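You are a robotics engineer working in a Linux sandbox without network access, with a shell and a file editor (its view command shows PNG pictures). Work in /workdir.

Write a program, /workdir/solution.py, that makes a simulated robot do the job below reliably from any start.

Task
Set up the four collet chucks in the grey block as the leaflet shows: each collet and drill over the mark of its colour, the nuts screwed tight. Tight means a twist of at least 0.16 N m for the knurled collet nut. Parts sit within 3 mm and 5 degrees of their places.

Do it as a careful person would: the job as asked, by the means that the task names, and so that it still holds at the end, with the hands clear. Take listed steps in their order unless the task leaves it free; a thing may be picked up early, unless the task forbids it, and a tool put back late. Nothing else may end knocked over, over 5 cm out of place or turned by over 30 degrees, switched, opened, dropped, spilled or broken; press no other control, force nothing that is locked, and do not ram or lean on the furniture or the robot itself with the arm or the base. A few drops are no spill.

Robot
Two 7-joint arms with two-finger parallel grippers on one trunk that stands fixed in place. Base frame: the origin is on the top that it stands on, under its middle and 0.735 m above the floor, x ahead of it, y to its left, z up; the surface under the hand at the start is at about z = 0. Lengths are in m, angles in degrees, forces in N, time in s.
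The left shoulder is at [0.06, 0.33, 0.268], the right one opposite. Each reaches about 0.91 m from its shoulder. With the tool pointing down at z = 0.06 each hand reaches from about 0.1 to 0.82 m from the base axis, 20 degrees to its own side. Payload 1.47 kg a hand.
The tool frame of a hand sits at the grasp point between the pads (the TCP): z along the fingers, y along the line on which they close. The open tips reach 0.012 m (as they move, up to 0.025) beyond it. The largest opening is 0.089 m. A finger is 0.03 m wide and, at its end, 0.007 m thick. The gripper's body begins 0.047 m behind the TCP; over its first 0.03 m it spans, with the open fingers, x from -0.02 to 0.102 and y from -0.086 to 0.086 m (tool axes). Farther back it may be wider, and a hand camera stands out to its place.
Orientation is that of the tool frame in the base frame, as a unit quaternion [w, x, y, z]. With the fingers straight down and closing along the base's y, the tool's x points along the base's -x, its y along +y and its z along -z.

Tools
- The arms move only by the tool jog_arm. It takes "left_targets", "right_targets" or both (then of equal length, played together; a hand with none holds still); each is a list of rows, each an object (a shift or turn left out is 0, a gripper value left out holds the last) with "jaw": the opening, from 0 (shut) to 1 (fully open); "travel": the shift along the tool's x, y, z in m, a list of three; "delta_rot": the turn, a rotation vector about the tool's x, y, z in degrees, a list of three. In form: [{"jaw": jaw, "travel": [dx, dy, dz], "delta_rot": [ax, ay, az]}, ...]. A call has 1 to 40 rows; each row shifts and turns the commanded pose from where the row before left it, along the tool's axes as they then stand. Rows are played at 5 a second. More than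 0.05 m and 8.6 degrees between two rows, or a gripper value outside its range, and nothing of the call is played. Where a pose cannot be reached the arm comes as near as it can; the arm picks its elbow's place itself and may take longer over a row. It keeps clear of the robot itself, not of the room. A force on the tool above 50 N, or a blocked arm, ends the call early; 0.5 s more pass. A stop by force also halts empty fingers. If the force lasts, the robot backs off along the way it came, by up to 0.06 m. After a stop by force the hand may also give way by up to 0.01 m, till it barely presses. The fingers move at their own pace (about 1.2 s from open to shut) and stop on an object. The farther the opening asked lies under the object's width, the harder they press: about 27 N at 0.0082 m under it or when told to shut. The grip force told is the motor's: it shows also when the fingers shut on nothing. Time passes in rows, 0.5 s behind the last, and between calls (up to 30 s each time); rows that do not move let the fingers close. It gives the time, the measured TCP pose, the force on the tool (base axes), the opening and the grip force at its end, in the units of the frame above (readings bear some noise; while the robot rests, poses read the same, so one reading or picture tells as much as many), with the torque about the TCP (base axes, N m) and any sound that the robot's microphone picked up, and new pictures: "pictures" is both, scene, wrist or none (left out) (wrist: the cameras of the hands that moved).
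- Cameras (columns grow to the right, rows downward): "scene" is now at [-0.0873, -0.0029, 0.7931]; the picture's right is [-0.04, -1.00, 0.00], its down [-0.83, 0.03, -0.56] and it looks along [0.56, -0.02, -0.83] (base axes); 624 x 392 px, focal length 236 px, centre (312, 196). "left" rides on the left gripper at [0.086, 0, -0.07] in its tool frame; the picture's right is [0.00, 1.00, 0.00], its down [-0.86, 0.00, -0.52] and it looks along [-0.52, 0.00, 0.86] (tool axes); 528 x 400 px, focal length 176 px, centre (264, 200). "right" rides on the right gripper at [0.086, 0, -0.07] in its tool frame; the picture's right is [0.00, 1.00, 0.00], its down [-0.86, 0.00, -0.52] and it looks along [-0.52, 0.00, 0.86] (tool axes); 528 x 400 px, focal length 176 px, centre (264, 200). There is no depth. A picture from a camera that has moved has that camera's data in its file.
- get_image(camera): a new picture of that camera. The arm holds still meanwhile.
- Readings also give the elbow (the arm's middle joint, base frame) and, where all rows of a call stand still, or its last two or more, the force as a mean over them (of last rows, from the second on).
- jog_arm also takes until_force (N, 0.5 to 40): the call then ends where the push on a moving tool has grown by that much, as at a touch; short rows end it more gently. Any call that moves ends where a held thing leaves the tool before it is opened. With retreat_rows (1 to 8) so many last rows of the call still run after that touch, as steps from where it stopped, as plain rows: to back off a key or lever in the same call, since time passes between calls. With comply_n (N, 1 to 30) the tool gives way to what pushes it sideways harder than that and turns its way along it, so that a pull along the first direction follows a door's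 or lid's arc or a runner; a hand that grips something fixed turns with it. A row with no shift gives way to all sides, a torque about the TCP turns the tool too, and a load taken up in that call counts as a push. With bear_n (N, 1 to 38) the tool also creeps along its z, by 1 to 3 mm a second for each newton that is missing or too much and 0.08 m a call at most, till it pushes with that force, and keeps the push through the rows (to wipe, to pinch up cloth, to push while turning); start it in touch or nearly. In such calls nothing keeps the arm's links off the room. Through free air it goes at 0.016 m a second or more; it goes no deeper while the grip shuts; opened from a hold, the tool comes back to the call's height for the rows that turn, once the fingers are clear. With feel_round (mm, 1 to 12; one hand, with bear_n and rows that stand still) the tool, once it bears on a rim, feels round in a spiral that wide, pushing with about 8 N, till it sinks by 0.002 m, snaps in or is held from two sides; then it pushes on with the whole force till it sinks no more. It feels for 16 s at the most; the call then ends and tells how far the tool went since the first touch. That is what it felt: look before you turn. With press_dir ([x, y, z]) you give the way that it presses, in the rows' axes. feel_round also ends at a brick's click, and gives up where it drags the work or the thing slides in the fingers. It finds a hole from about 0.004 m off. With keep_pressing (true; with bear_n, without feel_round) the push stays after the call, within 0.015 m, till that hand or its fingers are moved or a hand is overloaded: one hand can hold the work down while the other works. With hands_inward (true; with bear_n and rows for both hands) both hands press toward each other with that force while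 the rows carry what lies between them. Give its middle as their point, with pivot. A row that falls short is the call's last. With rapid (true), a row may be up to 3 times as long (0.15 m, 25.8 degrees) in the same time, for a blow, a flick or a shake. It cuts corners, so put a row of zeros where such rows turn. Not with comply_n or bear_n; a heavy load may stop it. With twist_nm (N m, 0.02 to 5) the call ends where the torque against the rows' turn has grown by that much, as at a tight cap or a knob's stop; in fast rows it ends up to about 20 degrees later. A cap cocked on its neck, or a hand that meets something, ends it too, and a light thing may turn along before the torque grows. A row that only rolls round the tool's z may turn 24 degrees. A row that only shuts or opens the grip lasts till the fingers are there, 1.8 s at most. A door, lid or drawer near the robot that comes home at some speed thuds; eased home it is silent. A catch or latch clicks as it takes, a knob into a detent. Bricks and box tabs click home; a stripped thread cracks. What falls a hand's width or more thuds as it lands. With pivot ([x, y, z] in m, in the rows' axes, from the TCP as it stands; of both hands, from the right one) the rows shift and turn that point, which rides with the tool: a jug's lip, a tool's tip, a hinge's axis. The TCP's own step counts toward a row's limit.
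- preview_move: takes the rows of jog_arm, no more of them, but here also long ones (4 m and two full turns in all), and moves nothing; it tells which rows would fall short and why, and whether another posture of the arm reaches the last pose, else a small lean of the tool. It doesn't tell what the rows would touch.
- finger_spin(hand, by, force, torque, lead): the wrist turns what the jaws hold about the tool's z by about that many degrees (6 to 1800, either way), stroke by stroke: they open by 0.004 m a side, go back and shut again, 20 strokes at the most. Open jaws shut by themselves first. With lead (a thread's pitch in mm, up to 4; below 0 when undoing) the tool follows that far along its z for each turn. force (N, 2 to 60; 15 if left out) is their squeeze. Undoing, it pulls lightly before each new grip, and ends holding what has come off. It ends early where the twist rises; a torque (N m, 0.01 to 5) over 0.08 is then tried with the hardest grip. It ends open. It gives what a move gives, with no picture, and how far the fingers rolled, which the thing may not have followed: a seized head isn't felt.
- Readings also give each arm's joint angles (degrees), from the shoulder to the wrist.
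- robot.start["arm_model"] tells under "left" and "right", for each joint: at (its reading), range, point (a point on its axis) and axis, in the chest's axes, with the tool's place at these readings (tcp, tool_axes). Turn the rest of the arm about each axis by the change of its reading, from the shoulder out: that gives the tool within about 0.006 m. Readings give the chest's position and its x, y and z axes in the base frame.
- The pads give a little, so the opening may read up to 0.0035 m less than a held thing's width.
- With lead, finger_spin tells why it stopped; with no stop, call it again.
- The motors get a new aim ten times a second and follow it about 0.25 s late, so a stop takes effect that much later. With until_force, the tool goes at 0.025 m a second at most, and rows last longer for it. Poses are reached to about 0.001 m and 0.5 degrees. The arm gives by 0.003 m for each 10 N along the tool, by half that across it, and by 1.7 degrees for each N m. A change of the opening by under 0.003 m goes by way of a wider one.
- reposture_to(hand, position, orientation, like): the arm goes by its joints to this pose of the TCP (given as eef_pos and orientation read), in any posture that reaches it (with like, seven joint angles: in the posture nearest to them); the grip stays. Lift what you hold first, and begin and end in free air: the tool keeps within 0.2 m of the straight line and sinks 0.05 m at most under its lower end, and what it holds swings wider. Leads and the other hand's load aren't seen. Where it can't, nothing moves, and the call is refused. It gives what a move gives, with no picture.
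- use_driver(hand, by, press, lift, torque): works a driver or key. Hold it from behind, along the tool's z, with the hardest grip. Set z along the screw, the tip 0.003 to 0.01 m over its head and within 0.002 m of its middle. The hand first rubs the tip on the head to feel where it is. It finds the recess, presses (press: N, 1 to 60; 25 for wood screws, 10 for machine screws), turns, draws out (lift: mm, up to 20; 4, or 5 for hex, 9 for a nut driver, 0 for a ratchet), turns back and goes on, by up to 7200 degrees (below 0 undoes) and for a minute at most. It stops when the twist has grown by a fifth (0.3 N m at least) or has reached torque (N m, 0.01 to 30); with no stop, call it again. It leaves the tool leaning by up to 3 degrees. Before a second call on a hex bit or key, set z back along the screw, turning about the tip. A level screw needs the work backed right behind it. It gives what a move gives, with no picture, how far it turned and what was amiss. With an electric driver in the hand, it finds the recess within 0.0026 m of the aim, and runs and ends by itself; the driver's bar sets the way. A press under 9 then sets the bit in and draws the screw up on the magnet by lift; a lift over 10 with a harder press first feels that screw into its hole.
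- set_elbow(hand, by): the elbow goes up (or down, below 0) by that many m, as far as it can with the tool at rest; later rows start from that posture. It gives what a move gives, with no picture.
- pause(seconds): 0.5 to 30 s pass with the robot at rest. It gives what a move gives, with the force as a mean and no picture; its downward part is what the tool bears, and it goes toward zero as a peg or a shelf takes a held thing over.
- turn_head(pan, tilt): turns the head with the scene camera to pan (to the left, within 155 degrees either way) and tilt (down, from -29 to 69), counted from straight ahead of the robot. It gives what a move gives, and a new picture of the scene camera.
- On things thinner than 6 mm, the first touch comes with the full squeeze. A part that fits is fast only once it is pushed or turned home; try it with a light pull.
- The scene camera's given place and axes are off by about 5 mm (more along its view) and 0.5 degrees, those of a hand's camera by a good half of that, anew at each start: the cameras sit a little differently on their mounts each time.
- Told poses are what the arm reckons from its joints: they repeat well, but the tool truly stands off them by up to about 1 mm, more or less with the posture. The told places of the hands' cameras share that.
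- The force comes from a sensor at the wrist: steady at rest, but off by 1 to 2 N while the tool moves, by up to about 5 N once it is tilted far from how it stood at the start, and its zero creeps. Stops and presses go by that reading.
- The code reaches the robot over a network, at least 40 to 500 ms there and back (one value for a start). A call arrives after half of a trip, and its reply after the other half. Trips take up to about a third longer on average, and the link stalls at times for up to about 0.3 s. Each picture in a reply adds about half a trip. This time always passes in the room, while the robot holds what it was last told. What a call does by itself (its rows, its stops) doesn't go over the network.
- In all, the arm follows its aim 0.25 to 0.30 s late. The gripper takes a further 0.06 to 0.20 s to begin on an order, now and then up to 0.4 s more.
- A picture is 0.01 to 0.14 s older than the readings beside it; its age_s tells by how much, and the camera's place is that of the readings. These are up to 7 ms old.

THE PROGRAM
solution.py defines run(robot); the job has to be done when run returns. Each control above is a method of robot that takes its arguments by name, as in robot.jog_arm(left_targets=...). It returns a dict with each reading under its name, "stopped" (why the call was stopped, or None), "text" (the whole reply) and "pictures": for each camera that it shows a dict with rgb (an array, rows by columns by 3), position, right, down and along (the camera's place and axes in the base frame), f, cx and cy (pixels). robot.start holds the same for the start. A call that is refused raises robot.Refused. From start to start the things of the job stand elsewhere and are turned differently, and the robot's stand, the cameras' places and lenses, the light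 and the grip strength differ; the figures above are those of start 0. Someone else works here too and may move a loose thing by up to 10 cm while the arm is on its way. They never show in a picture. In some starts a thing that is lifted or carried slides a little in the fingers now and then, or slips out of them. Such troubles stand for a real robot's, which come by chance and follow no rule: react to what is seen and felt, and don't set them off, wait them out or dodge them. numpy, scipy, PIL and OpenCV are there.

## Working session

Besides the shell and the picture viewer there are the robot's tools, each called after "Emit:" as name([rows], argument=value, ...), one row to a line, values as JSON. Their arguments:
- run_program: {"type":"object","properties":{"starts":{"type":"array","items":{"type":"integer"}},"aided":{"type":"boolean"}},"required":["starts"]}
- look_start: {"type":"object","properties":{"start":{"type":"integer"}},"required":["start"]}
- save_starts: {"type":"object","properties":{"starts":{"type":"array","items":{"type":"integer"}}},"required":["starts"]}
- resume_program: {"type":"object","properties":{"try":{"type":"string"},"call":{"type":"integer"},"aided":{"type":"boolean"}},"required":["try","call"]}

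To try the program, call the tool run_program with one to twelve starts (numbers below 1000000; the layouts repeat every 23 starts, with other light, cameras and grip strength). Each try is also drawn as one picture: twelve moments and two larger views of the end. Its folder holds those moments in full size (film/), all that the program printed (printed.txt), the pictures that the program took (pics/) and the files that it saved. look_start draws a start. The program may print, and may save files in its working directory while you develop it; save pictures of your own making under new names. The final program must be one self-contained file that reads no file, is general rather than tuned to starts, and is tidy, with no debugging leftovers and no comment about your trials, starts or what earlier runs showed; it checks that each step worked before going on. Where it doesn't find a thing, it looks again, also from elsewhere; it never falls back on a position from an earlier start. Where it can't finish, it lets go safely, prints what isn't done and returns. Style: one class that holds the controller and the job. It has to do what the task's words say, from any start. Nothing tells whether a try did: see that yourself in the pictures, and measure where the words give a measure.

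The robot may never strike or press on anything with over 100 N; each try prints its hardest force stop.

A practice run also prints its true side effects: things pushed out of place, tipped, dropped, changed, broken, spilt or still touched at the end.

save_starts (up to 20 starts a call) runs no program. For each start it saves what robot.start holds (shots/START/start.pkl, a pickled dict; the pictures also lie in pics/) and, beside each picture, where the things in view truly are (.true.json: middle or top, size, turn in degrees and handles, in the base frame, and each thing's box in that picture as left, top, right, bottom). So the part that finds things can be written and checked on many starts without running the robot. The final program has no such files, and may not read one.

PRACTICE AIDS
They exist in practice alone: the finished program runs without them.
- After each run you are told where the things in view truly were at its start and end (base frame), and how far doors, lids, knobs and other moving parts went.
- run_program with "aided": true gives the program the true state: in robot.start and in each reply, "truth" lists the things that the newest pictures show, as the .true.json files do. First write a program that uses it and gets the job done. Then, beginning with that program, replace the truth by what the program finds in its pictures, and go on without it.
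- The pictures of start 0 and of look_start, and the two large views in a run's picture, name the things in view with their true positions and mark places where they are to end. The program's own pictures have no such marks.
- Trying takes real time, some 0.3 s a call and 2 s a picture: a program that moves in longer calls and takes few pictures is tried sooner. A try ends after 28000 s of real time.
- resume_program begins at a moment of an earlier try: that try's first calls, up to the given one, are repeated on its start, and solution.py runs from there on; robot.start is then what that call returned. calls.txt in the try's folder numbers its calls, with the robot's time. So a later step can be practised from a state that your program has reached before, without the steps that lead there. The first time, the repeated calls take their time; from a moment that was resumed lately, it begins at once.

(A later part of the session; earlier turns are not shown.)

View /tmp/m.png

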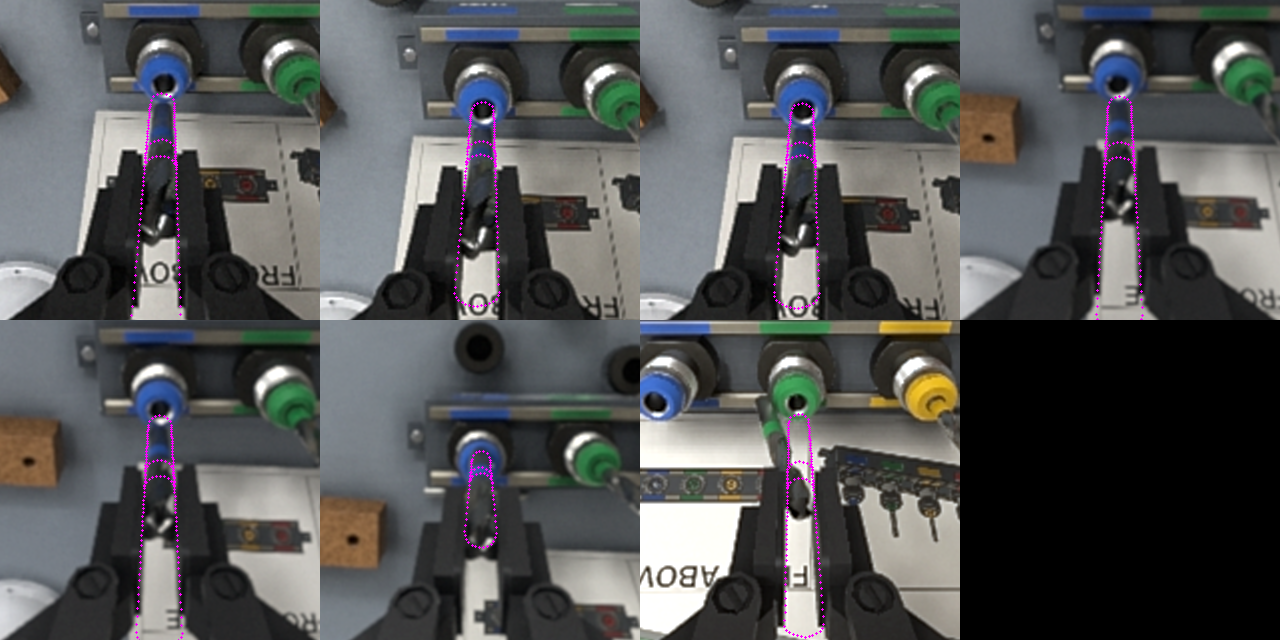

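```bash
cd /workdir; ls; wc -l src/*.py; cat src/00_head.py src/10_motion.py
```

```text
build.sh
dev
final.sh
good_030.py
lay.py
pics
runs
shots
solution.py
src
src_v1
src_v2
src_v3
src_v4
src_v5
start0
  257 src/00_head.py
  262 src/10_motion.py
  241 src/20_vision.py
  362 src/30_find.py
  453 src/40_job.py
 1575 total
"""Sets up four collet chucks in their block: chucks, collets, drills, then the nuts, screwed tight.

A hand pose is [x, y, z, yaw, lean]: the point between the fingertips, the turn about the vertical
(180 puts the hand camera on the far side) and the lean about the line on which the fingers close.
"""
import collections
import functools
import itertools

import cv2
import numpy as np
from scipy import ndimage
from scipy.optimize import least_squares
from scipy.spatial.transform import Rotation

SIDE = {"left": 1, "right": -1}
OTHER = {"left": "right", "right": "left"}
UPPER_ARM, FOREARM, WRIST_OFFSET, HAND_LENGTH = 0.2977, 0.3512, 0.076, 0.2715
UPPER_ARM_CRANK, FOREARM_CRANK = np.radians([10.2, 12.7])
EASY_JOINTS = np.array([(-90, 90), (-43, 90), (-1, 1), (46, 179), (-95, 95), (22, 150), (-165, 165)])
FULL_GAP, HALF_PAD = 0.0888, 0.015
TIP = np.array([0.0, 0.0, 0.0245])
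CAMERA = np.array([0.086, 0.0, -0.07])
UP = np.array([0.0, 0.0, 1.0])

COLOURS = ("red", "yellow", "green", "blue")
HUE = {"red": 1.0, "yellow": 46.0, "green": 120.0, "blue": 230.0}
CONTRAST = {"red": (1.0, -0.7, -0.3), "yellow": (0.5, 0.5, -1.0), "green": (-0.8, 1.0, -0.2),
            "blue": (-0.8, -0.2, 1.0), "dark": (-0.34, -0.33, -0.33)}
FAINTEST_EDGE = 2.5
SIGHT_LINE = np.geomspace(0.0005, 0.11, 22)

# Measures of the block, in its own frame: y runs along the row of holes.
PITCH = 0.075
RAIL_TOP = 0.0515
MARK_OFFSET, MARK_LENGTH, MARK_WIDTH = 0.02625, 0.044, 0.0065
BLOCK_HALF = (0.037, 0.152)

# Measures of the parts, from the foot up.
DRILL_RADIUS = {"red": 0.003, "yellow": 0.004, "green": 0.005, "blue": 0.006}
DRILL_LENGTH = {"red": 0.090, "yellow": 0.096, "green": 0.102, "blue": 0.108}
FLATS, SHANK_WIDTH, NUT_WIDTH = 0.0196, 0.020, 0.0414
# The ways in which a part rests: its axis' angle from the vertical and the height of its foot.
RESTS = {"chuck": [(0, 0.005), (90, 0.0196), (180, 0.086)], "collet": [(0, 0.0), (81, 0.0092), (180, 0.035)],
         "drill": [(0, 0.005), (90, 0.0045)], "nut": [(0, 0.0), (90, 0.021), (180, 0.023)]}
FALLEN_LEVELS = (0.008, 0.022, 0.038, 0.056, 0.075)
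HOLDER_TOP, TALLEST_LOOSE = 0.033, 0.12
HOLDER_MARGIN = {"chuck": 0.032, "drill": 0.026}
LEAFLET_HALF_WIDTH, LEAFLET_DEPTH, LEAFLET_HEEL, LEAFLET_TOP = 0.21, 0.148, 0.046, 0.265
WORK_HALF_WIDTH, WORK_DEPTH = 0.47, 0.185

# How standing parts are taken: the opening to come with, the hand's leans, and the fingertips' height over the foot.
OPENING = {"chuck": 0.056, "collet": 0.042, "drill": 0.024, "nut": 0.058}
LEANS = {"chuck": (0, -12), "collet": (0, -15), "drill": (0, -15, -30), "nut": (-27,)}
GRIP_HEIGHT = {"chuck": 0.060, "collet": 0.018, "drill": 0.055, "nut": 0.0095}
LEAST_LEAN, MOST_LEAN = -41, 58

# How the parts are set in, in the leaflet's order: the push, and the height of the foot
# on the rim, deep enough to let go, and in its seat.
KINDS = ("chuck", "collet", "drill", "nut")
PUSH = {"chuck": 10, "collet": 5, "drill": 5, "nut": 6}
RIM = {"chuck": 0.044, "collet": 0.092, "drill": 0.1055, "nut": 0.1055}
DEEP = {"chuck": 0.008, "collet": 0.085, "drill": 0.080, "nut": 0.0888}
SEAT = {"chuck": 0.006, "collet": 0.0702, "drill": 0.070, "nut": 0.0865}
PECKS = 0.001 * np.array([(0, 0), (2.2, 0), (-2.2, 0), (0, 2), (0, -2), (2, 2), (-2, 2), (-2, -2), (2, -2), (4.4, 0), (-4.4, 0),
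                          (6.5, 0), (-6.5, 0)])

SCREWING_HEIGHT, SCREWING_LEAN, SCREWING_GAP = 0.089, -40.0, 0.05
THREAD_TURN, TIGHT_SEAT = 1020.0, 0.082
# The twist to aim for, and the least that two strokes in a row must take; the task asks for 0.16 N m.
TIGHT_TWIST, ENOUGH_TWIST = 0.30, 0.22


def about(axis, degrees):
    return cv2.Rodrigues(np.radians(degrees) * np.eye(3)["xyz".index(axis)])[0]


def tool_axes(yaw, lean):
    return about("z", yaw) @ np.diag([-1.0, 1.0, -1.0]) @ about("y", lean)


def wrapped(degrees, period=360.0):
    return (degrees + period / 2) % period - period / 2


def unit(vectors):
    return vectors / (np.linalg.norm(vectors, axis=-1, keepdims=True) + 1e-12)


def angle_between(first, second, axis):
    return np.arctan2(np.cross(first, second) @ axis, first @ second)


def past_corner(first, second):
    """The distance from a square corner, given those from its two faces."""
    return np.where((first > 0) & (second > 0), np.sqrt(first ** 2 + second ** 2), np.maximum(first, second))


def raised(pose, by):
    return np.add(pose, [0, 0, by, 0, 0])


def at_height(pose, z):
    return np.array([pose[0], pose[1], z, pose[3], pose[4]])


@functools.cache
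def pieces(kind, colour):
    """A part as convex pieces: how each stands out in a picture, its (height, radius) profile and its corners.

    The first piece is the one to spot the part by; a profile of one entry is the mouth of a hole.
    """
    if kind == "chuck":
        shape = [("dark", [(0.040, 0.0245), (0.056, 0.0245)]), ("any", [(0.0714, 0.0158), (0.085, 0.0158), (0.086, 0.0148)]),
                 ("dark", [(0.086, 0.0127)]), ("any", [(0.056, 0.0148), (0.0714, 0.0148)]), ("any", [(0.0, 0.01), (0.040, 0.01)])]
    elif kind == "collet":
        shape = [(colour, [(0.0234, 0.0126), (0.0297, 0.0126), (0.035, 0.0096)]), ("any", [(0.0, 0.0095), (0.022, 0.0113)]),
                 ("not " + colour, [(0.035, DRILL_RADIUS[colour] + 0.001)]), ("any", [(0.0, 0.0094)])]
    elif kind == "drill":
        radius, length = DRILL_RADIUS[colour] - 0.0002, DRILL_LENGTH[colour] - 0.0005
        shape = [("band of " + colour, [(0.038, radius), (0.048, radius)]),
                 ("any", [(0.0, radius), (length - 0.6 * radius, radius), (length, 0.0)])]
    else:
        shape = [("dark", [(0.0, 0.0197), (0.001, 0.0206), (0.0175, 0.0206), (0.023, 0.0177)]),
                 ("dark", [(0.023, 0.0106)]), ("dark", [(0.0, 0.0165)])]
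    angles = np.linspace(0, 2 * np.pi, 60, endpoint=False)
    flats = FLATS if kind == "chuck" else 1.0
    return [(channel, np.array(profile),
             np.concatenate([np.column_stack([r * np.cos(angles), np.clip(r * np.sin(angles), -flats, flats), z + 0 * angles])
                             for z, r in profile]))
            for channel, profile in shape]


def shape_of(part):
    return pieces(part["kind"], part["colour"])


def new_part(kind, colour, foot, axes):
    return {"kind": kind, "colour": colour if kind in ("collet", "drill") else None, "foot": np.asarray(foot, float),
            "axes": axes, "identity": object(), "station": None, "failed grasps": []}


def width_of(part):
    return {"chuck": 0.031, "collet": 0.0255, "nut": NUT_WIDTH}.get(part["kind"]) or 2 * DRILL_RADIUS[part["colour"]]


def corners_of(part):
    return part["foot"] + np.concatenate([corners[::5] for _, _, corners in shape_of(part)]) @ part["axes"].T


def turned(part, rotation, pivot):
    return dict(part, foot=pivot + rotation @ (part["foot"] - pivot), axes=rotation @ part["axes"])


def heading_of(vector):
    return np.degrees(np.arctan2(vector[1], vector[0]))


def along_part(part, height):
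    return part["foot"] + height * part["axes"][:, 2]


def eye_height(kind, colour):
    return pieces(kind, colour)[0][1][[0, -1], 0].mean()


def eye_catcher(part):
    """The middle of the piece that a part is spotted by."""
    return along_part(part, eye_height(part["kind"], part["colour"]))


def prisms_of(part):
    """Upright prisms (centre, yaw, half sizes, radius of rounding, top) that enclose a part."""
    axis, prisms = part["axes"][:, 2], []
    level, steep = np.hypot(*axis[:2]), abs(axis[2])
    for profile in (profile for _, profile, _ in shape_of(part) if len(profile) > 1):
        (first, last), radius = profile[[0, -1], 0], profile[:, 1].max()
        half = (last - first) / int((last - first) * level / 0.02 + 1) / 2
        for height in np.arange(first + half, last, 2 * half):
            centre = along_part(part, height)
            prisms.append((centre[:2], heading_of(axis), (half * level, radius * (1 - steep)), radius * steep,
                           centre[2] + half * steep + radius * level))
    return prisms


def tilt_of(part):
    return np.degrees(np.arccos(np.clip(part["axes"][2, 2], -1, 1)))


def on_end(part):
    return abs(tilt_of(part) - 90) > 80


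def upright(part):
    return tilt_of(part) < 10


def settled(part):
    """A part as it comes to rest on the table."""
    tilt, height = min(RESTS[part["kind"]], key=lambda rest: abs(rest[0] - tilt_of(part)))
    hinge = unit(np.cross(UP, part["axes"][:, 2]))
    part = turned(part, cv2.Rodrigues(np.radians(tilt - tilt_of(part)) * hinge)[0], eye_catcher(part))
    return dict(part, foot=np.append(part["foot"][:2], height))


def slant_of(axis):
    """The lean at which the hand holds a part upright, given the part's axis in the tool's frame."""
    return np.degrees(np.arctan2(axis[0], -axis[2]))


def resting_leans(kind, slant):
    """The leans at which a part that is held at a slant can be put on the table, standing if possible."""
    tilts = [tilt for tilt, _ in RESTS[kind] if tilt or kind != "drill"]
    leans = [(wrapped(slant + sense * tilt), 40 if tilt % 180 and kind != "nut" else 0) for tilt in tilts for sense in (1, -1)]
    return [np.clip(lean, LEAST_LEAN, MOST_LEAN) for lean, fall in leans if LEAST_LEAN - fall < lean < MOST_LEAN + fall]


def detours(kind, slant):
    """How often a part that is held at a slant must be put down before it can be set in."""
    if LEAST_LEAN < slant < LEANS[kind][0] + 5:
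        return 0
    return min((1 + (abs(wrapped(lean - slant)) > 170) for lean in resting_leans(kind, slant)), default=np.inf)


def grip_heights(kind, slant):
    """How far from its foot the fingertips may meet the axis of a fallen part; a chuck's flange is to be kept clear of."""
    across, along = abs(np.sin(np.radians(slant))), np.cos(np.radians(slant))
    if kind == "chuck":
        heights = [face + sense * (HALF_PAD * across if sense * along > 0 else (HALF_PAD + 0.022 * abs(along)) / (across + 0.001))
                   for face, sense in ((0.059, 1), (0.038, -1))]
        return [height for height in heights if 0.008 < height < 0.08]
    if kind == "drill":
        return [0.046] + [0.025, 0.07] * bool(across > 0.9)
    middle = GRIP_HEIGHT[kind] + (0.003 if kind == "collet" else 0.001) * across
    return [middle] + [middle - 0.01, middle + 0.01] * bool(across > 0.9)


class ChuckSetter:
    """The controller of both arms and the job."""

    def __init__(self, robot):
        self.robot = robot
        self.mishaps = (RuntimeError, ValueError, robot.Refused)
        self.state = robot.start
        self.aim = {hand: self.measured(hand) for hand in SIDE}
        self.pose = {hand: self.measured_pose(hand) for hand in SIDE}
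        self.mount = {hand: np.zeros(6) for hand in SIDE}
        self.held = {hand: None for hand in SIDE}
        self.block = None
        self.order = COLOURS
        self.parts = []
        self.fixtures = {}
        self.leaflet = None
        self.last_seen = np.array([0.45, 0.0])
        self.attempts = collections.Counter()
        self.tight = set()

    # ------------------------------------------------------------------ arms

    def measured(self, hand):
        """The TCP's position and the tool's axes as the arm tells them."""
        w, x, y, z = self.state[hand + "_orientation"]
        return np.array(self.state[hand + "_eef_pos"]), Rotation.from_quat([x, y, z, w]).as_matrix()

    def measured_pose(self, hand):
        """The hand pose, its yaw counted as far round as the wrist is wound."""
        position, axes = self.measured(hand)
        tip = position + axes @ TIP
        yaw = np.degrees(np.arctan2(-axes[0, 1], axes[1, 1]))
        wound = self.easy_yaw(hand, tip) + SIDE[hand] * self.state[hand + "_joint angles"][6]
        return np.array([*tip, wound + wrapped(yaw - wound), np.degrees(np.arctan2(axes[2, 0], -axes[2, 2]))])

    def gap(self, hand):
        return self.state[hand + "_finger_gap"]

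    def force(self, hand):
        return np.array(self.state[hand + "_contact_force"])

    def shoulder(self, hand):
        return np.array([0.06, 0.33 * SIDE[hand], 0.268])

    def easy_yaw(self, hand, place):
        """The yaw at which the last wrist joint stands in the middle of its range."""
        dx, dy = np.asarray(place)[:2] - self.shoulder(hand)[:2]
        return 180.0 + np.degrees(np.arctan2(dy, dx))

    def posture(self, hand, pose):
        """The joint angles that give a pose with the elbow straight above the line to the wrist."""
        ahead, _, along = tool_axes(*pose[3:]).T
        reach = pose[:3] - HAND_LENGTH * along - self.shoulder(hand)
        forearm = reach * [1, 1, 0]
        for _ in range(6):
            offset = unit(forearm - (forearm @ along) * along)
            wrist = reach - WRIST_OFFSET * offset
            stretch, heading = np.linalg.norm(wrist), np.arctan2(wrist[1], wrist[0])
            spread = (UPPER_ARM ** 2 + stretch ** 2 - FOREARM ** 2) / (2 * UPPER_ARM * stretch)
            rise = np.arcsin(wrist[2] / stretch) + np.arccos(np.clip(spread, -1, 1))
            slope = np.arctan2(wrist[2] - UPPER_ARM * np.sin(rise), np.hypot(*wrist[:2]) - UPPER_ARM * np.cos(rise)) - FOREARM_CRANK
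            forearm = np.array([np.cos(heading) * np.cos(slope), np.sin(heading) * np.cos(slope), np.sin(slope)])
        pitch, side = np.pi / 2 - UPPER_ARM_CRANK - rise, SIDE[hand]
        roll = angle_between(np.cross(UP, forearm), np.cross(forearm, along), forearm)
        return np.degrees([-side * heading, pitch, 0.0, np.pi / 2 - pitch - slope, -side * roll, np.arccos(forearm @ along),
                           -side * angle_between(offset, ahead, along)])

    def arm_room(self, hand, joints):
        """How far the upper arm, which is wider than it is thick, stays from the leaflet's top edge."""
        if self.leaflet is None:
            return np.inf
        edge = self.leaflet[0] - self.shoulder(hand) + np.outer(np.linspace(-1, 1, 21) * LEAFLET_HALF_WIDTH, self.leaflet[1][:, 1])
        under, aside, _ = (edge @ about("z", -SIDE[hand] * joints[0]) @ about("y", joints[1])).T
        return np.hypot(under, np.maximum(np.abs(aside) - 0.035, 0)).min() - 0.053

    def reaches(self, hand, pose):
        """Whether the arm takes a pose with ease, clear of the leaflet and with its elbow not behind the robot."""
        joints = self.posture(hand, pose)
        return (all(EASY_JOINTS[:, 0] < joints) and all(joints < EASY_JOINTS[:, 1]) and self.arm_room(hand, joints) > 0.006
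                and abs(pose[3] - self.easy_yaw(hand, pose)) < 145)

    def straighten(self, hand, pose=None):
        """Goes by the joints to a pose in free air, with the elbow straight up."""
        pose = self.pose[hand] if pose is None else np.asarray(pose, float)
        axes = tool_axes(*pose[3:])
        self.state = self.robot.reposture_to(hand=hand, position=(pose[:3] - axes @ TIP).tolist(),
                                             orientation=np.roll(Rotation.from_matrix(axes).as_quat(), 1).tolist(),
                                             like=self.posture(hand, pose).round(1).tolist())
        self.pose[hand], self.aim[hand] = pose, (pose[:3] - axes @ TIP, axes)
        if self.state["stopped"]:
            self.pose[hand], self.aim[hand] = self.measured_pose(hand), self.measured(hand)
            raise RuntimeError(self.state["stopped"])

    def jog(self, hand, rows, **options):
        """Plays rows; returns why they were stopped, if they were."""
        for first in range(0, len(rows), 40):
            self.state = self.robot.jog_arm(**{hand + "_targets": rows[first:first + 40]}, **options)
            if self.state["stopped"]:
                break
        return self.state["stopped"]

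    def rows_through(self, hand, poses, step, turn):
        """Rows that lead through the poses, the hand poses on the way, and the aim that they leave."""
        position, axes = self.aim[hand]
        rows, track = [], [self.pose[hand]]
        for goal in poses:
            start, change = track[-1], np.asarray(goal, float) - track[-1]
            swing = np.hypot(*change[3:])
            count = int(np.ceil(max(np.linalg.norm(change[:3]) / step, swing / turn, 1) - 1e-6))
            for pose in start + change * np.linspace(0, 1, count + 1)[1:, None]:
                goal_axes = tool_axes(*pose[3:])
                while True:
                    shift = axes.T @ (pose[:3] - goal_axes @ TIP - position)
                    rotation = Rotation.from_matrix(axes.T @ goal_axes).as_rotvec(degrees=True)
                    pieces = int(max(np.linalg.norm(shift) / 0.049, np.linalg.norm(rotation) / 8.45)) + 1
                    # The robot rounds the rows, so the aim is carried on from the rounded values.
                    shift, rotation = np.round(shift / pieces, 4), np.round(rotation / pieces, 1)
                    rows.append({"travel": shift.tolist(), "delta_rot": rotation.tolist()})
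                    position, axes = position + axes @ shift, axes @ Rotation.from_rotvec(rotation, degrees=True).as_matrix()
                    if pieces == 1:
                        break
                track.append(pose)
        return rows, np.array(track), (position, axes)

    def move(self, hand, *poses, step=0.04, turn=8.0, gap=None, **options):
        """Moves through the poses in straight lines; returns whether a stop that was asked for ended it."""
        rows, track, aim = self.rows_through(hand, poses, step, turn)
        if gap is not None:
            rows[0]["jaw"] = min(1.0, gap / FULL_GAP)
        stopped = self.jog(hand, rows, **options)
        reached, pose = self.measured_pose(hand), track[-1]
        if stopped:
            fine = ndimage.zoom(track, (20, 1), order=1)
            pose = fine[np.argmin(np.linalg.norm((fine - reached) * [1, 1, 1, 0.002, 0.002], axis=1))]
            aim = pose[:3] - tool_axes(*pose[3:]) @ TIP, tool_axes(*pose[3:])
        short = np.linalg.norm(reached[:3] - pose[:3]) > 0.006 or np.abs(reached[3:] - pose[3:]).max() > 4
        if short or "the measured one" in (stopped or ""):
            pose, aim = reached, self.measured(hand)
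        self.pose[hand], self.aim[hand] = pose, aim
        if stopped and (not options or "blocked" in stopped or "left the tool" in stopped):
            raise RuntimeError(stopped)
        if short and not options:
            raise RuntimeError("the %s hand fell short of its aim" % hand)
        return bool(stopped)

    def set_gap(self, hand, gap):
        """Opens or shuts the fingers and returns the opening that they came to."""
        self.jog(hand, [{"jaw": min(1.0, gap / FULL_GAP)}])
        return self.gap(hand)

    def lower(self, hand, z, force, step=0.003):
        """Lowers the fingertips to a height or to a touch, and returns the height reached."""
        self.move(hand, at_height(self.pose[hand], z), step=step, until_force=force)
        return self.measured_pose(hand)[2]

    # ------------------------------------------------------------------ room for the hands

    @staticmethod
    def finger_boxes(gap):
        """Boxes (low and high corner, tool frame) that enclose both fingers with their links."""
        pad = gap / 2
        tip = np.interp(gap, [0.026, 0.042, 0.06, FULL_GAP], [0.0253, 0.024, 0.0212, 0.012])
        knuckle = np.interp(gap, [0.0, 0.02, 0.05, FULL_GAP], [0.054, 0.063, 0.076, 0.086])
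        boxes = [[(-0.015, pad, tip - 0.037), (0.015, pad + 0.007, tip)],
                 [(-0.008, pad + 0.007, tip - 0.045), (0.008, pad + 0.014, tip - 0.008)],
                 [(-0.0135, min(pad, 0.028), -0.05), (0.0135, pad + 0.019, tip - 0.037)]]
        for share in (0.25, 0.5, 0.75, 1.0):
            y = pad + 0.019 + share * (knuckle - pad - 0.019)
            boxes.append([(-0.006, y - 0.009, -0.07), (0.006, y, tip - 0.038 - 0.029 * share)])
        boxes = np.array(boxes)
        return np.concatenate([boxes, boxes * [1, -1, 1]])

    def hand_points(self, gap):
        """Points on the edges, undersides and backs of the fingers, the gripper's body, the camera and the wrist."""
        body = [[(-0.021, -0.053, -0.06), (0.028, 0.053, -0.047)], [(-0.03, -0.053, -0.15), (0.036, 0.053, -0.068)],
                [(-0.057, -0.018, -0.12), (-0.03, 0.018, -0.08)], [(0.07, -0.022, -0.1), (0.104, 0.022, -0.064)],
                [(-0.045, -0.04, -0.29), (0.045, 0.04, -0.155)]]
        points = []
        for low, high in [*self.finger_boxes(gap), *np.array(body)]:
            wide = np.abs(high - low)[1] > 0.03
            lines = [np.linspace(a, b, int(abs(b - a) / (0.008 if wide else 0.004)) + 2) for a, b in zip(low, high)]
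            grid = np.stack(np.meshgrid(*lines, indexing="ij"), -1)
            points += [grid[:, :, -1], grid[[0, 0, -1, -1], [0, -1, 0, -1]], grid[:int(wide), :, ::2]]
        return np.concatenate([p.reshape(-1, 3) for p in points]) - TIP

    def distances(self, points, spare=()):
        """How far each point is from everything known that stands on the table."""
        least = np.ones(len(points))
        if self.leaflet is not None:
            ahead, aside, above = ((points - self.leaflet[0]) @ self.leaflet[1]).T
            before = (ahead * LEAFLET_TOP + above * LEAFLET_DEPTH) / np.hypot(LEAFLET_TOP, LEAFLET_DEPTH)
            least = np.max([before, np.abs(aside) - LEAFLET_HALF_WIDTH, above], axis=0)
        low, high = points[:, :2].min(axis=0) - 0.07, points[:, :2].max(axis=0) + 0.07
        spared = [part["identity"] for part in (*spare, *self.held.values()) if part]
        near = [prism for part in self.parts if part["identity"] not in spared for prism in prisms_of(part)
                if all(low < prism[0]) and all(prism[0] < high)]
        for centre, yaw, half, radius, top in [*self.fixtures.values(), *near]:
            x, y = (np.abs((points[:, :2] - centre) @ about("z", yaw)[:2, :2]) - half).T
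            least = np.minimum(least, past_corner(past_corner(x, y) - radius, points[:, 2] - top))
        return least

    def clearance(self, points, spare=()):
        return self.distances(points, spare).min()

    def room(self, pose, points, spare=()):
        return self.clearance(pose[:3] + points @ tool_axes(*pose[3:]).T, spare)

    def best_pose(self, hand, poses, gap, spare=(), enough=0.008, least=0.0015):
        """Of the poses, in their order, the first with enough room, else the one with the most."""
        points = self.hand_points(gap)
        best, most = None, least
        for pose in poses:
            pose = np.asarray(pose, float)
            if self.reaches(hand, pose) and self.reaches(hand, at_height(pose, max(pose[2], 0.18))):
                room = self.room(pose, points, spare)
                if room >= enough:
                    return pose
                if room > most:
                    best, most = pose, room
        return best

    def safe_height(self, hand, stages, gap, by_joints):
        """How high the fingertips must be for the hand and what it holds to pass through four poses."""
        points = self.hand_points(max(self.gap(hand), gap or 0))[::3]
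        if self.held[hand]:
            points = np.concatenate([points, corners_of(self.held[hand]["grip"])])
        legs = [np.linspace(a, b, int(np.linalg.norm((b - a) / [0.012, 0.012, 1, 10, 10])) + 2) for a, b in zip(stages, stages[1:])]
        if by_joints:
            ends = (legs[1][[0, -1], :2] - self.shoulder(hand)[:2]) @ [1, 1j]
            arc = np.linspace(*np.abs(ends), len(legs[1])) * np.exp(1j * np.linspace(*np.angle(ends), len(legs[1])))
            legs[1][:, :2] = self.shoulder(hand)[:2] + np.column_stack([arc.real, arc.imag])
        swept = np.concatenate([at_height(pose, 0)[:3] + points @ tool_axes(*pose[3:]).T for leg in legs for pose in leg])
        height = max(pose[2] for pose in stages)
        while self.clearance(swept + height * UP) < (0.025 if by_joints else 0.014) and height < 0.33:
            height += 0.006
        return height

    def travel(self, hand, goal, gap=None):
        """Goes up, across and down to a pose. A lean that raises the camera is taken up and given up on the spot."""
        start, goal, part = self.pose[hand], np.asarray(goal, float), self.held[hand]
        stages = [start, np.append(start[:4], min(start[4], 0)), np.append(goal[:4], min(goal[4], 0)), goal]
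        far = np.linalg.norm((goal - start)[:2]) > 0.05
        height = self.safe_height(hand, stages, gap, by_joints=far and not part)
        up, leaving, arriving, over = (at_height(pose, height) for pose in stages)
        step = 0.025 if part else 0.04
        if part or not far:
            self.move(hand, up, leaving, arriving, step=step)
        elif np.abs(leaving - start).max() > 0.001:
            self.move(hand, up, leaving)
        if far and (not part or abs(self.state[hand + "_joint angles"][2]) > 15):
            self.straighten(hand, arriving)
        if goal[4] > 0:
            self.move(hand, over)
        if gap and abs(gap - self.gap(hand)) > 0.003:
            self.set_gap(hand, gap)
        if height > max(goal[2], TALLEST_LOOSE) + 0.001:
            self.move(hand, at_height(goal, max(goal[2], TALLEST_LOOSE)), step=step)
        if self.pose[hand][2] > goal[2] + 0.001 and self.lower(hand, goal[2], 6, step=0.005) > goal[2] + 0.004:
            raise RuntimeError("the %s hand met something on its way down" % hand)

    def park(self, hand):
        """Takes a hand to its own side, out of the way of the other."""
        middle = 0.0 if self.block is None else self.block[1]
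        y = max(middle + 0.36, 0.33) if hand == "left" else min(middle - 0.36, -0.31)
        goal = np.array([0.46, y, 0.23, 180.0, 0.0])
        if np.abs(goal - self.pose[hand]).max() > 0.02:
            self.travel(hand, goal, gap=None if self.held[hand] else 0.03)

    def park_both(self):
        for hand in SIDE:
            self.park(hand)

    def use(self, hand):
        self.park(OTHER[hand])

    def unwind(self):
        """Brings both arms to their own sides, and turns the wrists back from the ends of their range."""
        for hand in SIDE:
            wound = self.pose[hand][3] - self.easy_yaw(hand, self.pose[hand])
            self.straighten(hand, [0.46, 0.31 * SIDE[hand], 0.25, 180 + np.clip(wound, -150, 150), 0])
            self.move(hand, [0.46, 0.31 * SIDE[hand], 0.23, 180, 0])
```

```bash
cd /workdir; cat src/20_vision.py
```

```text
    # ------------------------------------------------------------------ pictures

    def look(self, hand):
        """A new picture of a hand camera."""
        return self.view_of(hand, self.robot.get_image(camera=hand)["pictures"][hand])

    def view_of(self, hand, picture):
        """A picture with its colours balanced on the gripper's white body, and what the gripper hides."""
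        rgb = np.asarray(picture["rgb"], np.float32)
        rows, columns = rgb.shape[:2]
        white = np.median(rgb[-35:, columns // 3:2 * columns // 3].reshape(-1, 3), axis=0)
        view = {"hand": hand, "rgb": rgb * (white.mean() / white), "tool": self.measured(hand),
                "position": np.array(picture["position"], float),
                "axes": np.array([picture["right"], picture["down"], picture["along"]], float).T,
                "f": picture["f"], "centre": np.array([picture["cx"], picture["cy"]]) - 0.5}
        position, axes = view["tool"]
        hidden = np.zeros((rows, columns), np.uint8)
        for box in self.finger_boxes(self.gap(hand)):
            corners = np.array(list(itertools.product(*box.T)))
            self.fill(hidden, self.project(view, position + corners @ axes.T))
        hidden = cv2.dilate(hidden, np.ones((5, 5), np.uint8))
        if self.held[hand] and self.held[hand]["kind"] == "drill":
            hidden[:] = 0
        hidden[int(self.project(view, position + axes @ [0.027, 0, -0.047])[1]) - 2:] = 1
        hidden[:3] = hidden[:, :3] = hidden[:, -3:] = 1
        view["free"] = 1.0 - hidden.astype(np.float32)
        return view

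    @staticmethod
    def fill(mask, pixels):
        cv2.fillConvexPoly(mask, cv2.convexHull(np.clip(pixels, -3000, 3000).round().astype(np.int32)), 1)

    def camera(self, view, mount=None):
        """The camera's true place and axes, given how it sits on its mount."""
        mount = self.mount[view["hand"]] if mount is None else mount
        return view["position"] + view["axes"] @ mount[:3], view["axes"] @ cv2.Rodrigues(mount[3:])[0]

    def project(self, view, points, mount=None):
        origin, axes = self.camera(view, mount)
        local = (points - origin) @ axes
        return view["centre"] + view["f"] * local[..., :2] / np.maximum(local[..., 2:], 0.005)

    def on_level(self, view, pixels, z):
        """Where the rays through the pixels meet a level plane."""
        origin, axes = self.camera(view)
        flat = (np.asarray(pixels, float) - view["centre"]) / view["f"]
        rays = flat @ axes[:, :2].T + axes[:, 2]
        return origin + rays * (z - origin[2]) / np.minimum(rays[..., 2:], -1e-3)

    @staticmethod
    def sample(image, pixels):
        return ndimage.map_coordinates(image, [pixels[..., 1], pixels[..., 0]], order=1)

    def plan_view(self, view, image, xs, ys, z):
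        """An image of the view laid on a level plane, with x along its rows and y along its columns."""
        x, y = np.meshgrid(xs, ys, indexing="ij")
        pixels = self.project(view, np.stack([x, y, np.full_like(x, z)], -1)).astype(np.float32)
        return cv2.remap(image.astype(np.float32), pixels[..., 0], pixels[..., 1], cv2.INTER_LINEAR)

    @staticmethod
    def channel(view, name):
        if name not in view:
            view[name] = view["rgb"] @ np.float32(CONTRAST[name.split()[-1]]) * (-1 if name.startswith("not") else 1)
        return view[name]

    def painted(self, view, colour):
        """Which pixels show one of the four marking colours."""
        if "hsv" not in view:
            view["hsv"] = cv2.split(cv2.cvtColor(view["rgb"] / 255, cv2.COLOR_RGB2HSV))
        hue, saturation, value = view["hsv"]
        spread, least = {"red": (14, 0.42), "yellow": (10, 0.55), "green": (45, 0.3), "blue": (24, 0.36)}[colour]
        return (np.abs(wrapped(hue - HUE[colour])) < spread) & (saturation > least) & (value > 0.14) & (view["free"] > 0)

    def outline(self, view, shape, origin, axes, mount=None):
        """Points (in the thing's frame) along the outlines of its pieces, with their normals in the picture and channels."""
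        eye = (self.camera(view)[0] - origin) @ axes
        at, normals, channels = [], [], []
        for channel, profile, corners in shape:
            if len(profile) == 1 and (eye[2] - profile[0, 0]) * (1 if profile[0, 0] else -1) < 0.2 * np.linalg.norm(eye):
                continue
            pixels = self.project(view, origin + corners @ axes.T, mount)
            loop = cv2.convexHull(pixels.astype(np.float32), returnPoints=False)[:, 0]
            if channel.startswith("band"):
                near = (round(heading_of(eye) / 6) + np.arange(-14, 15)) % 60
                loop = np.append(near[::-1], near + 60)
            loop = np.append(loop, loop[0])
            sides = np.diff(pixels[loop], axis=0)
            way = np.append(0, np.cumsum(np.linalg.norm(sides, axis=1)))
            stops = np.linspace(0, way[-1], int(np.clip(way[-1] / 2, 12, 120)) + 1)[1:] - 0.01
            points = np.column_stack([np.interp(stops, way, line) for line in corners[loop].T])
            rays = points[:, None] + unit(eye - points)[:, None] * SIGHT_LINE[:, None]
            seen = np.ones(len(points), bool)
            for _, other, extent in shape:
                if len(other) > 1 and other is not profile:
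                    radius = np.interp(rays[..., 2], *other.T, left=0, right=0) - 0.0002
                    seen &= ~((np.hypot(rays[..., 0], rays[..., 1]) < radius) & (np.abs(rays[..., 1]) < extent[:, 1].max())).any(axis=1)
            at.append(points[seen])
            normals.append(unit(sides[np.searchsorted(way, stops[seen]) - 1, ::-1] * [1, -1]))
            channels += [channel] * seen.sum()
        return np.concatenate(at), np.concatenate(normals), np.array(channels)

    def in_sight(self, view, points, spare, mount=None):
        """Which points are in the picture, with neither the gripper nor another known thing before them."""
        seen = self.sample(view["free"], self.project(view, points, mount)) > 0.99
        if spare is not None and seen.any():
            rays = points[seen, None] + unit(self.camera(view)[0] - points[seen])[:, None] * SIGHT_LINE[:, None]
            seen[seen] = (self.distances(rays.reshape(-1, 3), spare).reshape(rays.shape[:2]) > -0.0005).all(axis=1)
        return seen

    def find_edges(self, view, pixels, normals, channels, reach):
        """Searches along the normals for edges; returns how far off they lie and how strong they are."""
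        offsets = np.arange(-reach - 1.5, reach + 1.51, 0.25)
        probes = pixels[:, None] + normals[:, None] * offsets[:, None]
        falls = np.zeros(probes.shape[:2])
        for name in set(channels):
            chosen = channels == name
            images = np.moveaxis(view["rgb"], 2, 0) if name == "any" else [self.channel(view, name)]
            profiles = np.array([self.sample(image, probes[chosen]) for image in images])
            fall = -4 * ndimage.gaussian_filter1d(profiles, 2.4, order=1, mode="nearest")
            falls[chosen] = np.sqrt((fall ** 2).mean(axis=0)) if name == "any" else fall[0]
        before, middle, after = falls[:, 5:-7], falls[:, 6:-6], falls[:, 7:-5]
        offsets = offsets[6:-6]
        peaks = np.where((middle >= before) & (middle > after) & (middle > 0), middle, 0)
        peaks *= self.sample(view["free"], probes[:, 6:-6]) > 0.99
        best = np.arange(len(pixels)), np.argmax(np.sqrt(peaks) * np.exp(-0.5 * (offsets / reach) ** 2), axis=1)
        bend = np.minimum(before[best] - 2 * middle[best] + after[best], -1e-6)
        return offsets[best[1]] + 0.25 * np.clip(0.5 * (before[best] - after[best]) / bend, -1, 1), peaks[best]

    def fit(self, views, shape, model, slack, reaches=(5, 3, 2), spare=None, start=None):
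        """Fits the outlines of a shape to the edges in the views.

        model(values) gives the shape's origin and axes and the camera's mount; the values are expected within
        slack of zero. The result is the values, the share of the outline in sight that lies on edges, and the
        number of its points that do.
        """
        slack = np.asarray(slack, float)
        values = np.zeros(len(slack)) if start is None else np.asarray(start, float)
        for reach in reaches:
            origin, axes, mount = model(values)
            matches, sought = [], 0
            for view in views:
                at, normals, channels = self.outline(view, shape, origin, axes, mount)
                seen = self.in_sight(view, origin + at @ axes.T, spare, mount)
                pixels, normals = self.project(view, origin + at[seen] @ axes.T, mount), normals[seen]
                offsets, strength = self.find_edges(view, pixels, normals, channels[seen], reach)
                good = strength > FAINTEST_EDGE
                matches.append((view, at[seen][good], (pixels + normals * offsets[:, None])[good], normals[good]))
                sought += seen.sum()

            def misfit(trial):
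                origin, axes, mount = model(trial * slack)
                errors = [((self.project(view, origin + at @ axes.T, mount) - pixels) * normals).sum(axis=1)
                          for view, at, pixels, normals in matches]
                return np.concatenate(errors)

            def softened(trial):
                errors = misfit(trial) / (0.2 * reach)
                return np.append(trial, 0.2 * reach * np.sign(errors) * np.sqrt(np.log1p(errors ** 2)))

            values = slack * least_squares(softened, values / slack, method="lm", max_nfev=60, xtol=1e-3, ftol=1e-3).x
        count = int((np.abs(misfit(values / slack)) < 0.8).sum())
        return values, count / max(sought, 1), count

    # ------------------------------------------------------------------ the block

    def station(self, colour, block=None):
        """Where the hole with the mark of a colour is."""
        x, y, yaw = self.block if block is None else block
        return np.array([x, y]) + about("z", yaw)[:2, 1] * PITCH * (self.order.index(colour) - 1.5)

    def marks(self):
        """The eight colour marks on the rails, as the pieces of a shape."""
        corners = np.array([(x * MARK_WIDTH / 2, y * MARK_LENGTH / 2, RAIL_TOP) for x in (-1, 1) for y in (-1, 1)])
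        return [(colour, (), corners + [rail * MARK_OFFSET, (index - 1.5) * PITCH, 0])
                for index, colour in enumerate(self.order) for rail in (-1, 1)]

    def block_model(self, values):
        x, y, yaw = self.block + values[:3]
        return np.array([x, y, 0.0]), about("z", yaw), values[3:] if len(values) > 3 else None

    def spot_block(self, view):
        """Searches a view for two rows of four colour marks; returns the block's pose and its colours."""
        cell, margin = 0.002, 72
        xs, ys = np.arange(0.08, 0.76, cell), np.arange(-0.48, 0.48, cell)
        maps = np.array([cv2.GaussianBlur(self.plan_view(view, self.painted(view, colour), xs, ys, RAIL_TOP), (0, 0), 1.2)
                         for colour in COLOURS])
        rows, columns = len(xs) - 2 * margin, len(ys) - 2 * margin
        best, found = 0.25, None
        for yaw in np.arange(-90, 90, 2.0):
            axes = about("z", yaw)[:2, :2]
            votes = np.zeros((4, 4, rows, columns), np.float32)
            for index, rail, t in itertools.product(range(4), (-1, 1), (-0.4, 0, 0.4)):
                spot = axes @ [rail * MARK_OFFSET, (index - 1.5) * PITCH + t * MARK_LENGTH]
                i, j = np.round(spot / cell).astype(int) + margin
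                votes[index] += maps[:, i:i + rows, j:j + columns] / 6
            score = np.sqrt(votes.max(axis=1)).mean(axis=0) ** 2
            i, j = np.unravel_index(score.argmax(), score.shape)
            order = tuple(COLOURS[k] for k in votes[:, :, i, j].argmax(axis=1))
            if score[i, j] > best and len(set(order)) == 4 and votes[:, :, i, j].max(axis=1).min() > 0.1:
                best, found = score[i, j], (np.array([xs[i + margin], ys[j + margin], yaw]), order)
        return found

    def find_block(self):
        for x, y, z in ((0.40, 0.03, 0.23), (0.46, 0.14, 0.27), (0.40, -0.07, 0.27)):
            self.move("left", [x, y, z, 180, 0], gap=FULL_GAP)
            view = self.look("left")
            found = self.spot_block(view)
            if found:
                self.order = found[1]
                self.set_block(found[0])
                return
        raise RuntimeError("the block was not found")

    def set_block(self, block):
        self.block = np.array(block)
        self.fixtures["block"] = (self.block[:2], self.block[2], BLOCK_HALF, 0, RAIL_TOP)
        self.fixtures["lugs"] = (self.block[:2], self.block[2], (0.013, BLOCK_HALF[1] + 0.02), 0, 0.012)

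    def calibrate(self, hand):
        """Finds how a camera sits on its mount, and the block's exact pose, from views all round the marks."""
        views = []
        for along, z, yaw in ((0.05, 0.15, 175), (0.0, 0.10, 105), (-0.06, 0.09, 150), (0.06, 0.09, 210), (0.0, 0.10, 255)):
            x, y = self.block[:2] + about("z", self.block[2])[:2, 1] * along
            self.travel(hand, [x, y, z + 0.03, yaw, 0], gap=FULL_GAP)
            views.append(self.look(hand))
        values, share, count = self.fit(views, self.marks(), self.block_model, [0.05, 0.05, 20] + [0.01] * 3 + [0.02] * 3,
                                        reaches=(12, 8, 5, 3, 2, 2))
        if share < 0.5:
            raise RuntimeError("the %s camera could not be calibrated on the block's marks" % hand)
        self.set_block(self.block + values[:3])
        self.mount[hand] = values[3:]
        self.note("calibrated", hand, self.block[:2] * 1000, self.block[2], values[3:6] * 1000, np.degrees(values[6:]), share, count)

    def station_in(self, view, colour):
        """A hole's place as this view shows it, which takes out the arm's own error in this posture."""
        change, share, count = self.fit([view], self.marks(), self.block_model, [0.002, 0.002, 0.3], reaches=(3, 2))
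        return self.station(colour, self.block + change if count > 30 else None)

    def note(self, *things):
        pass
```

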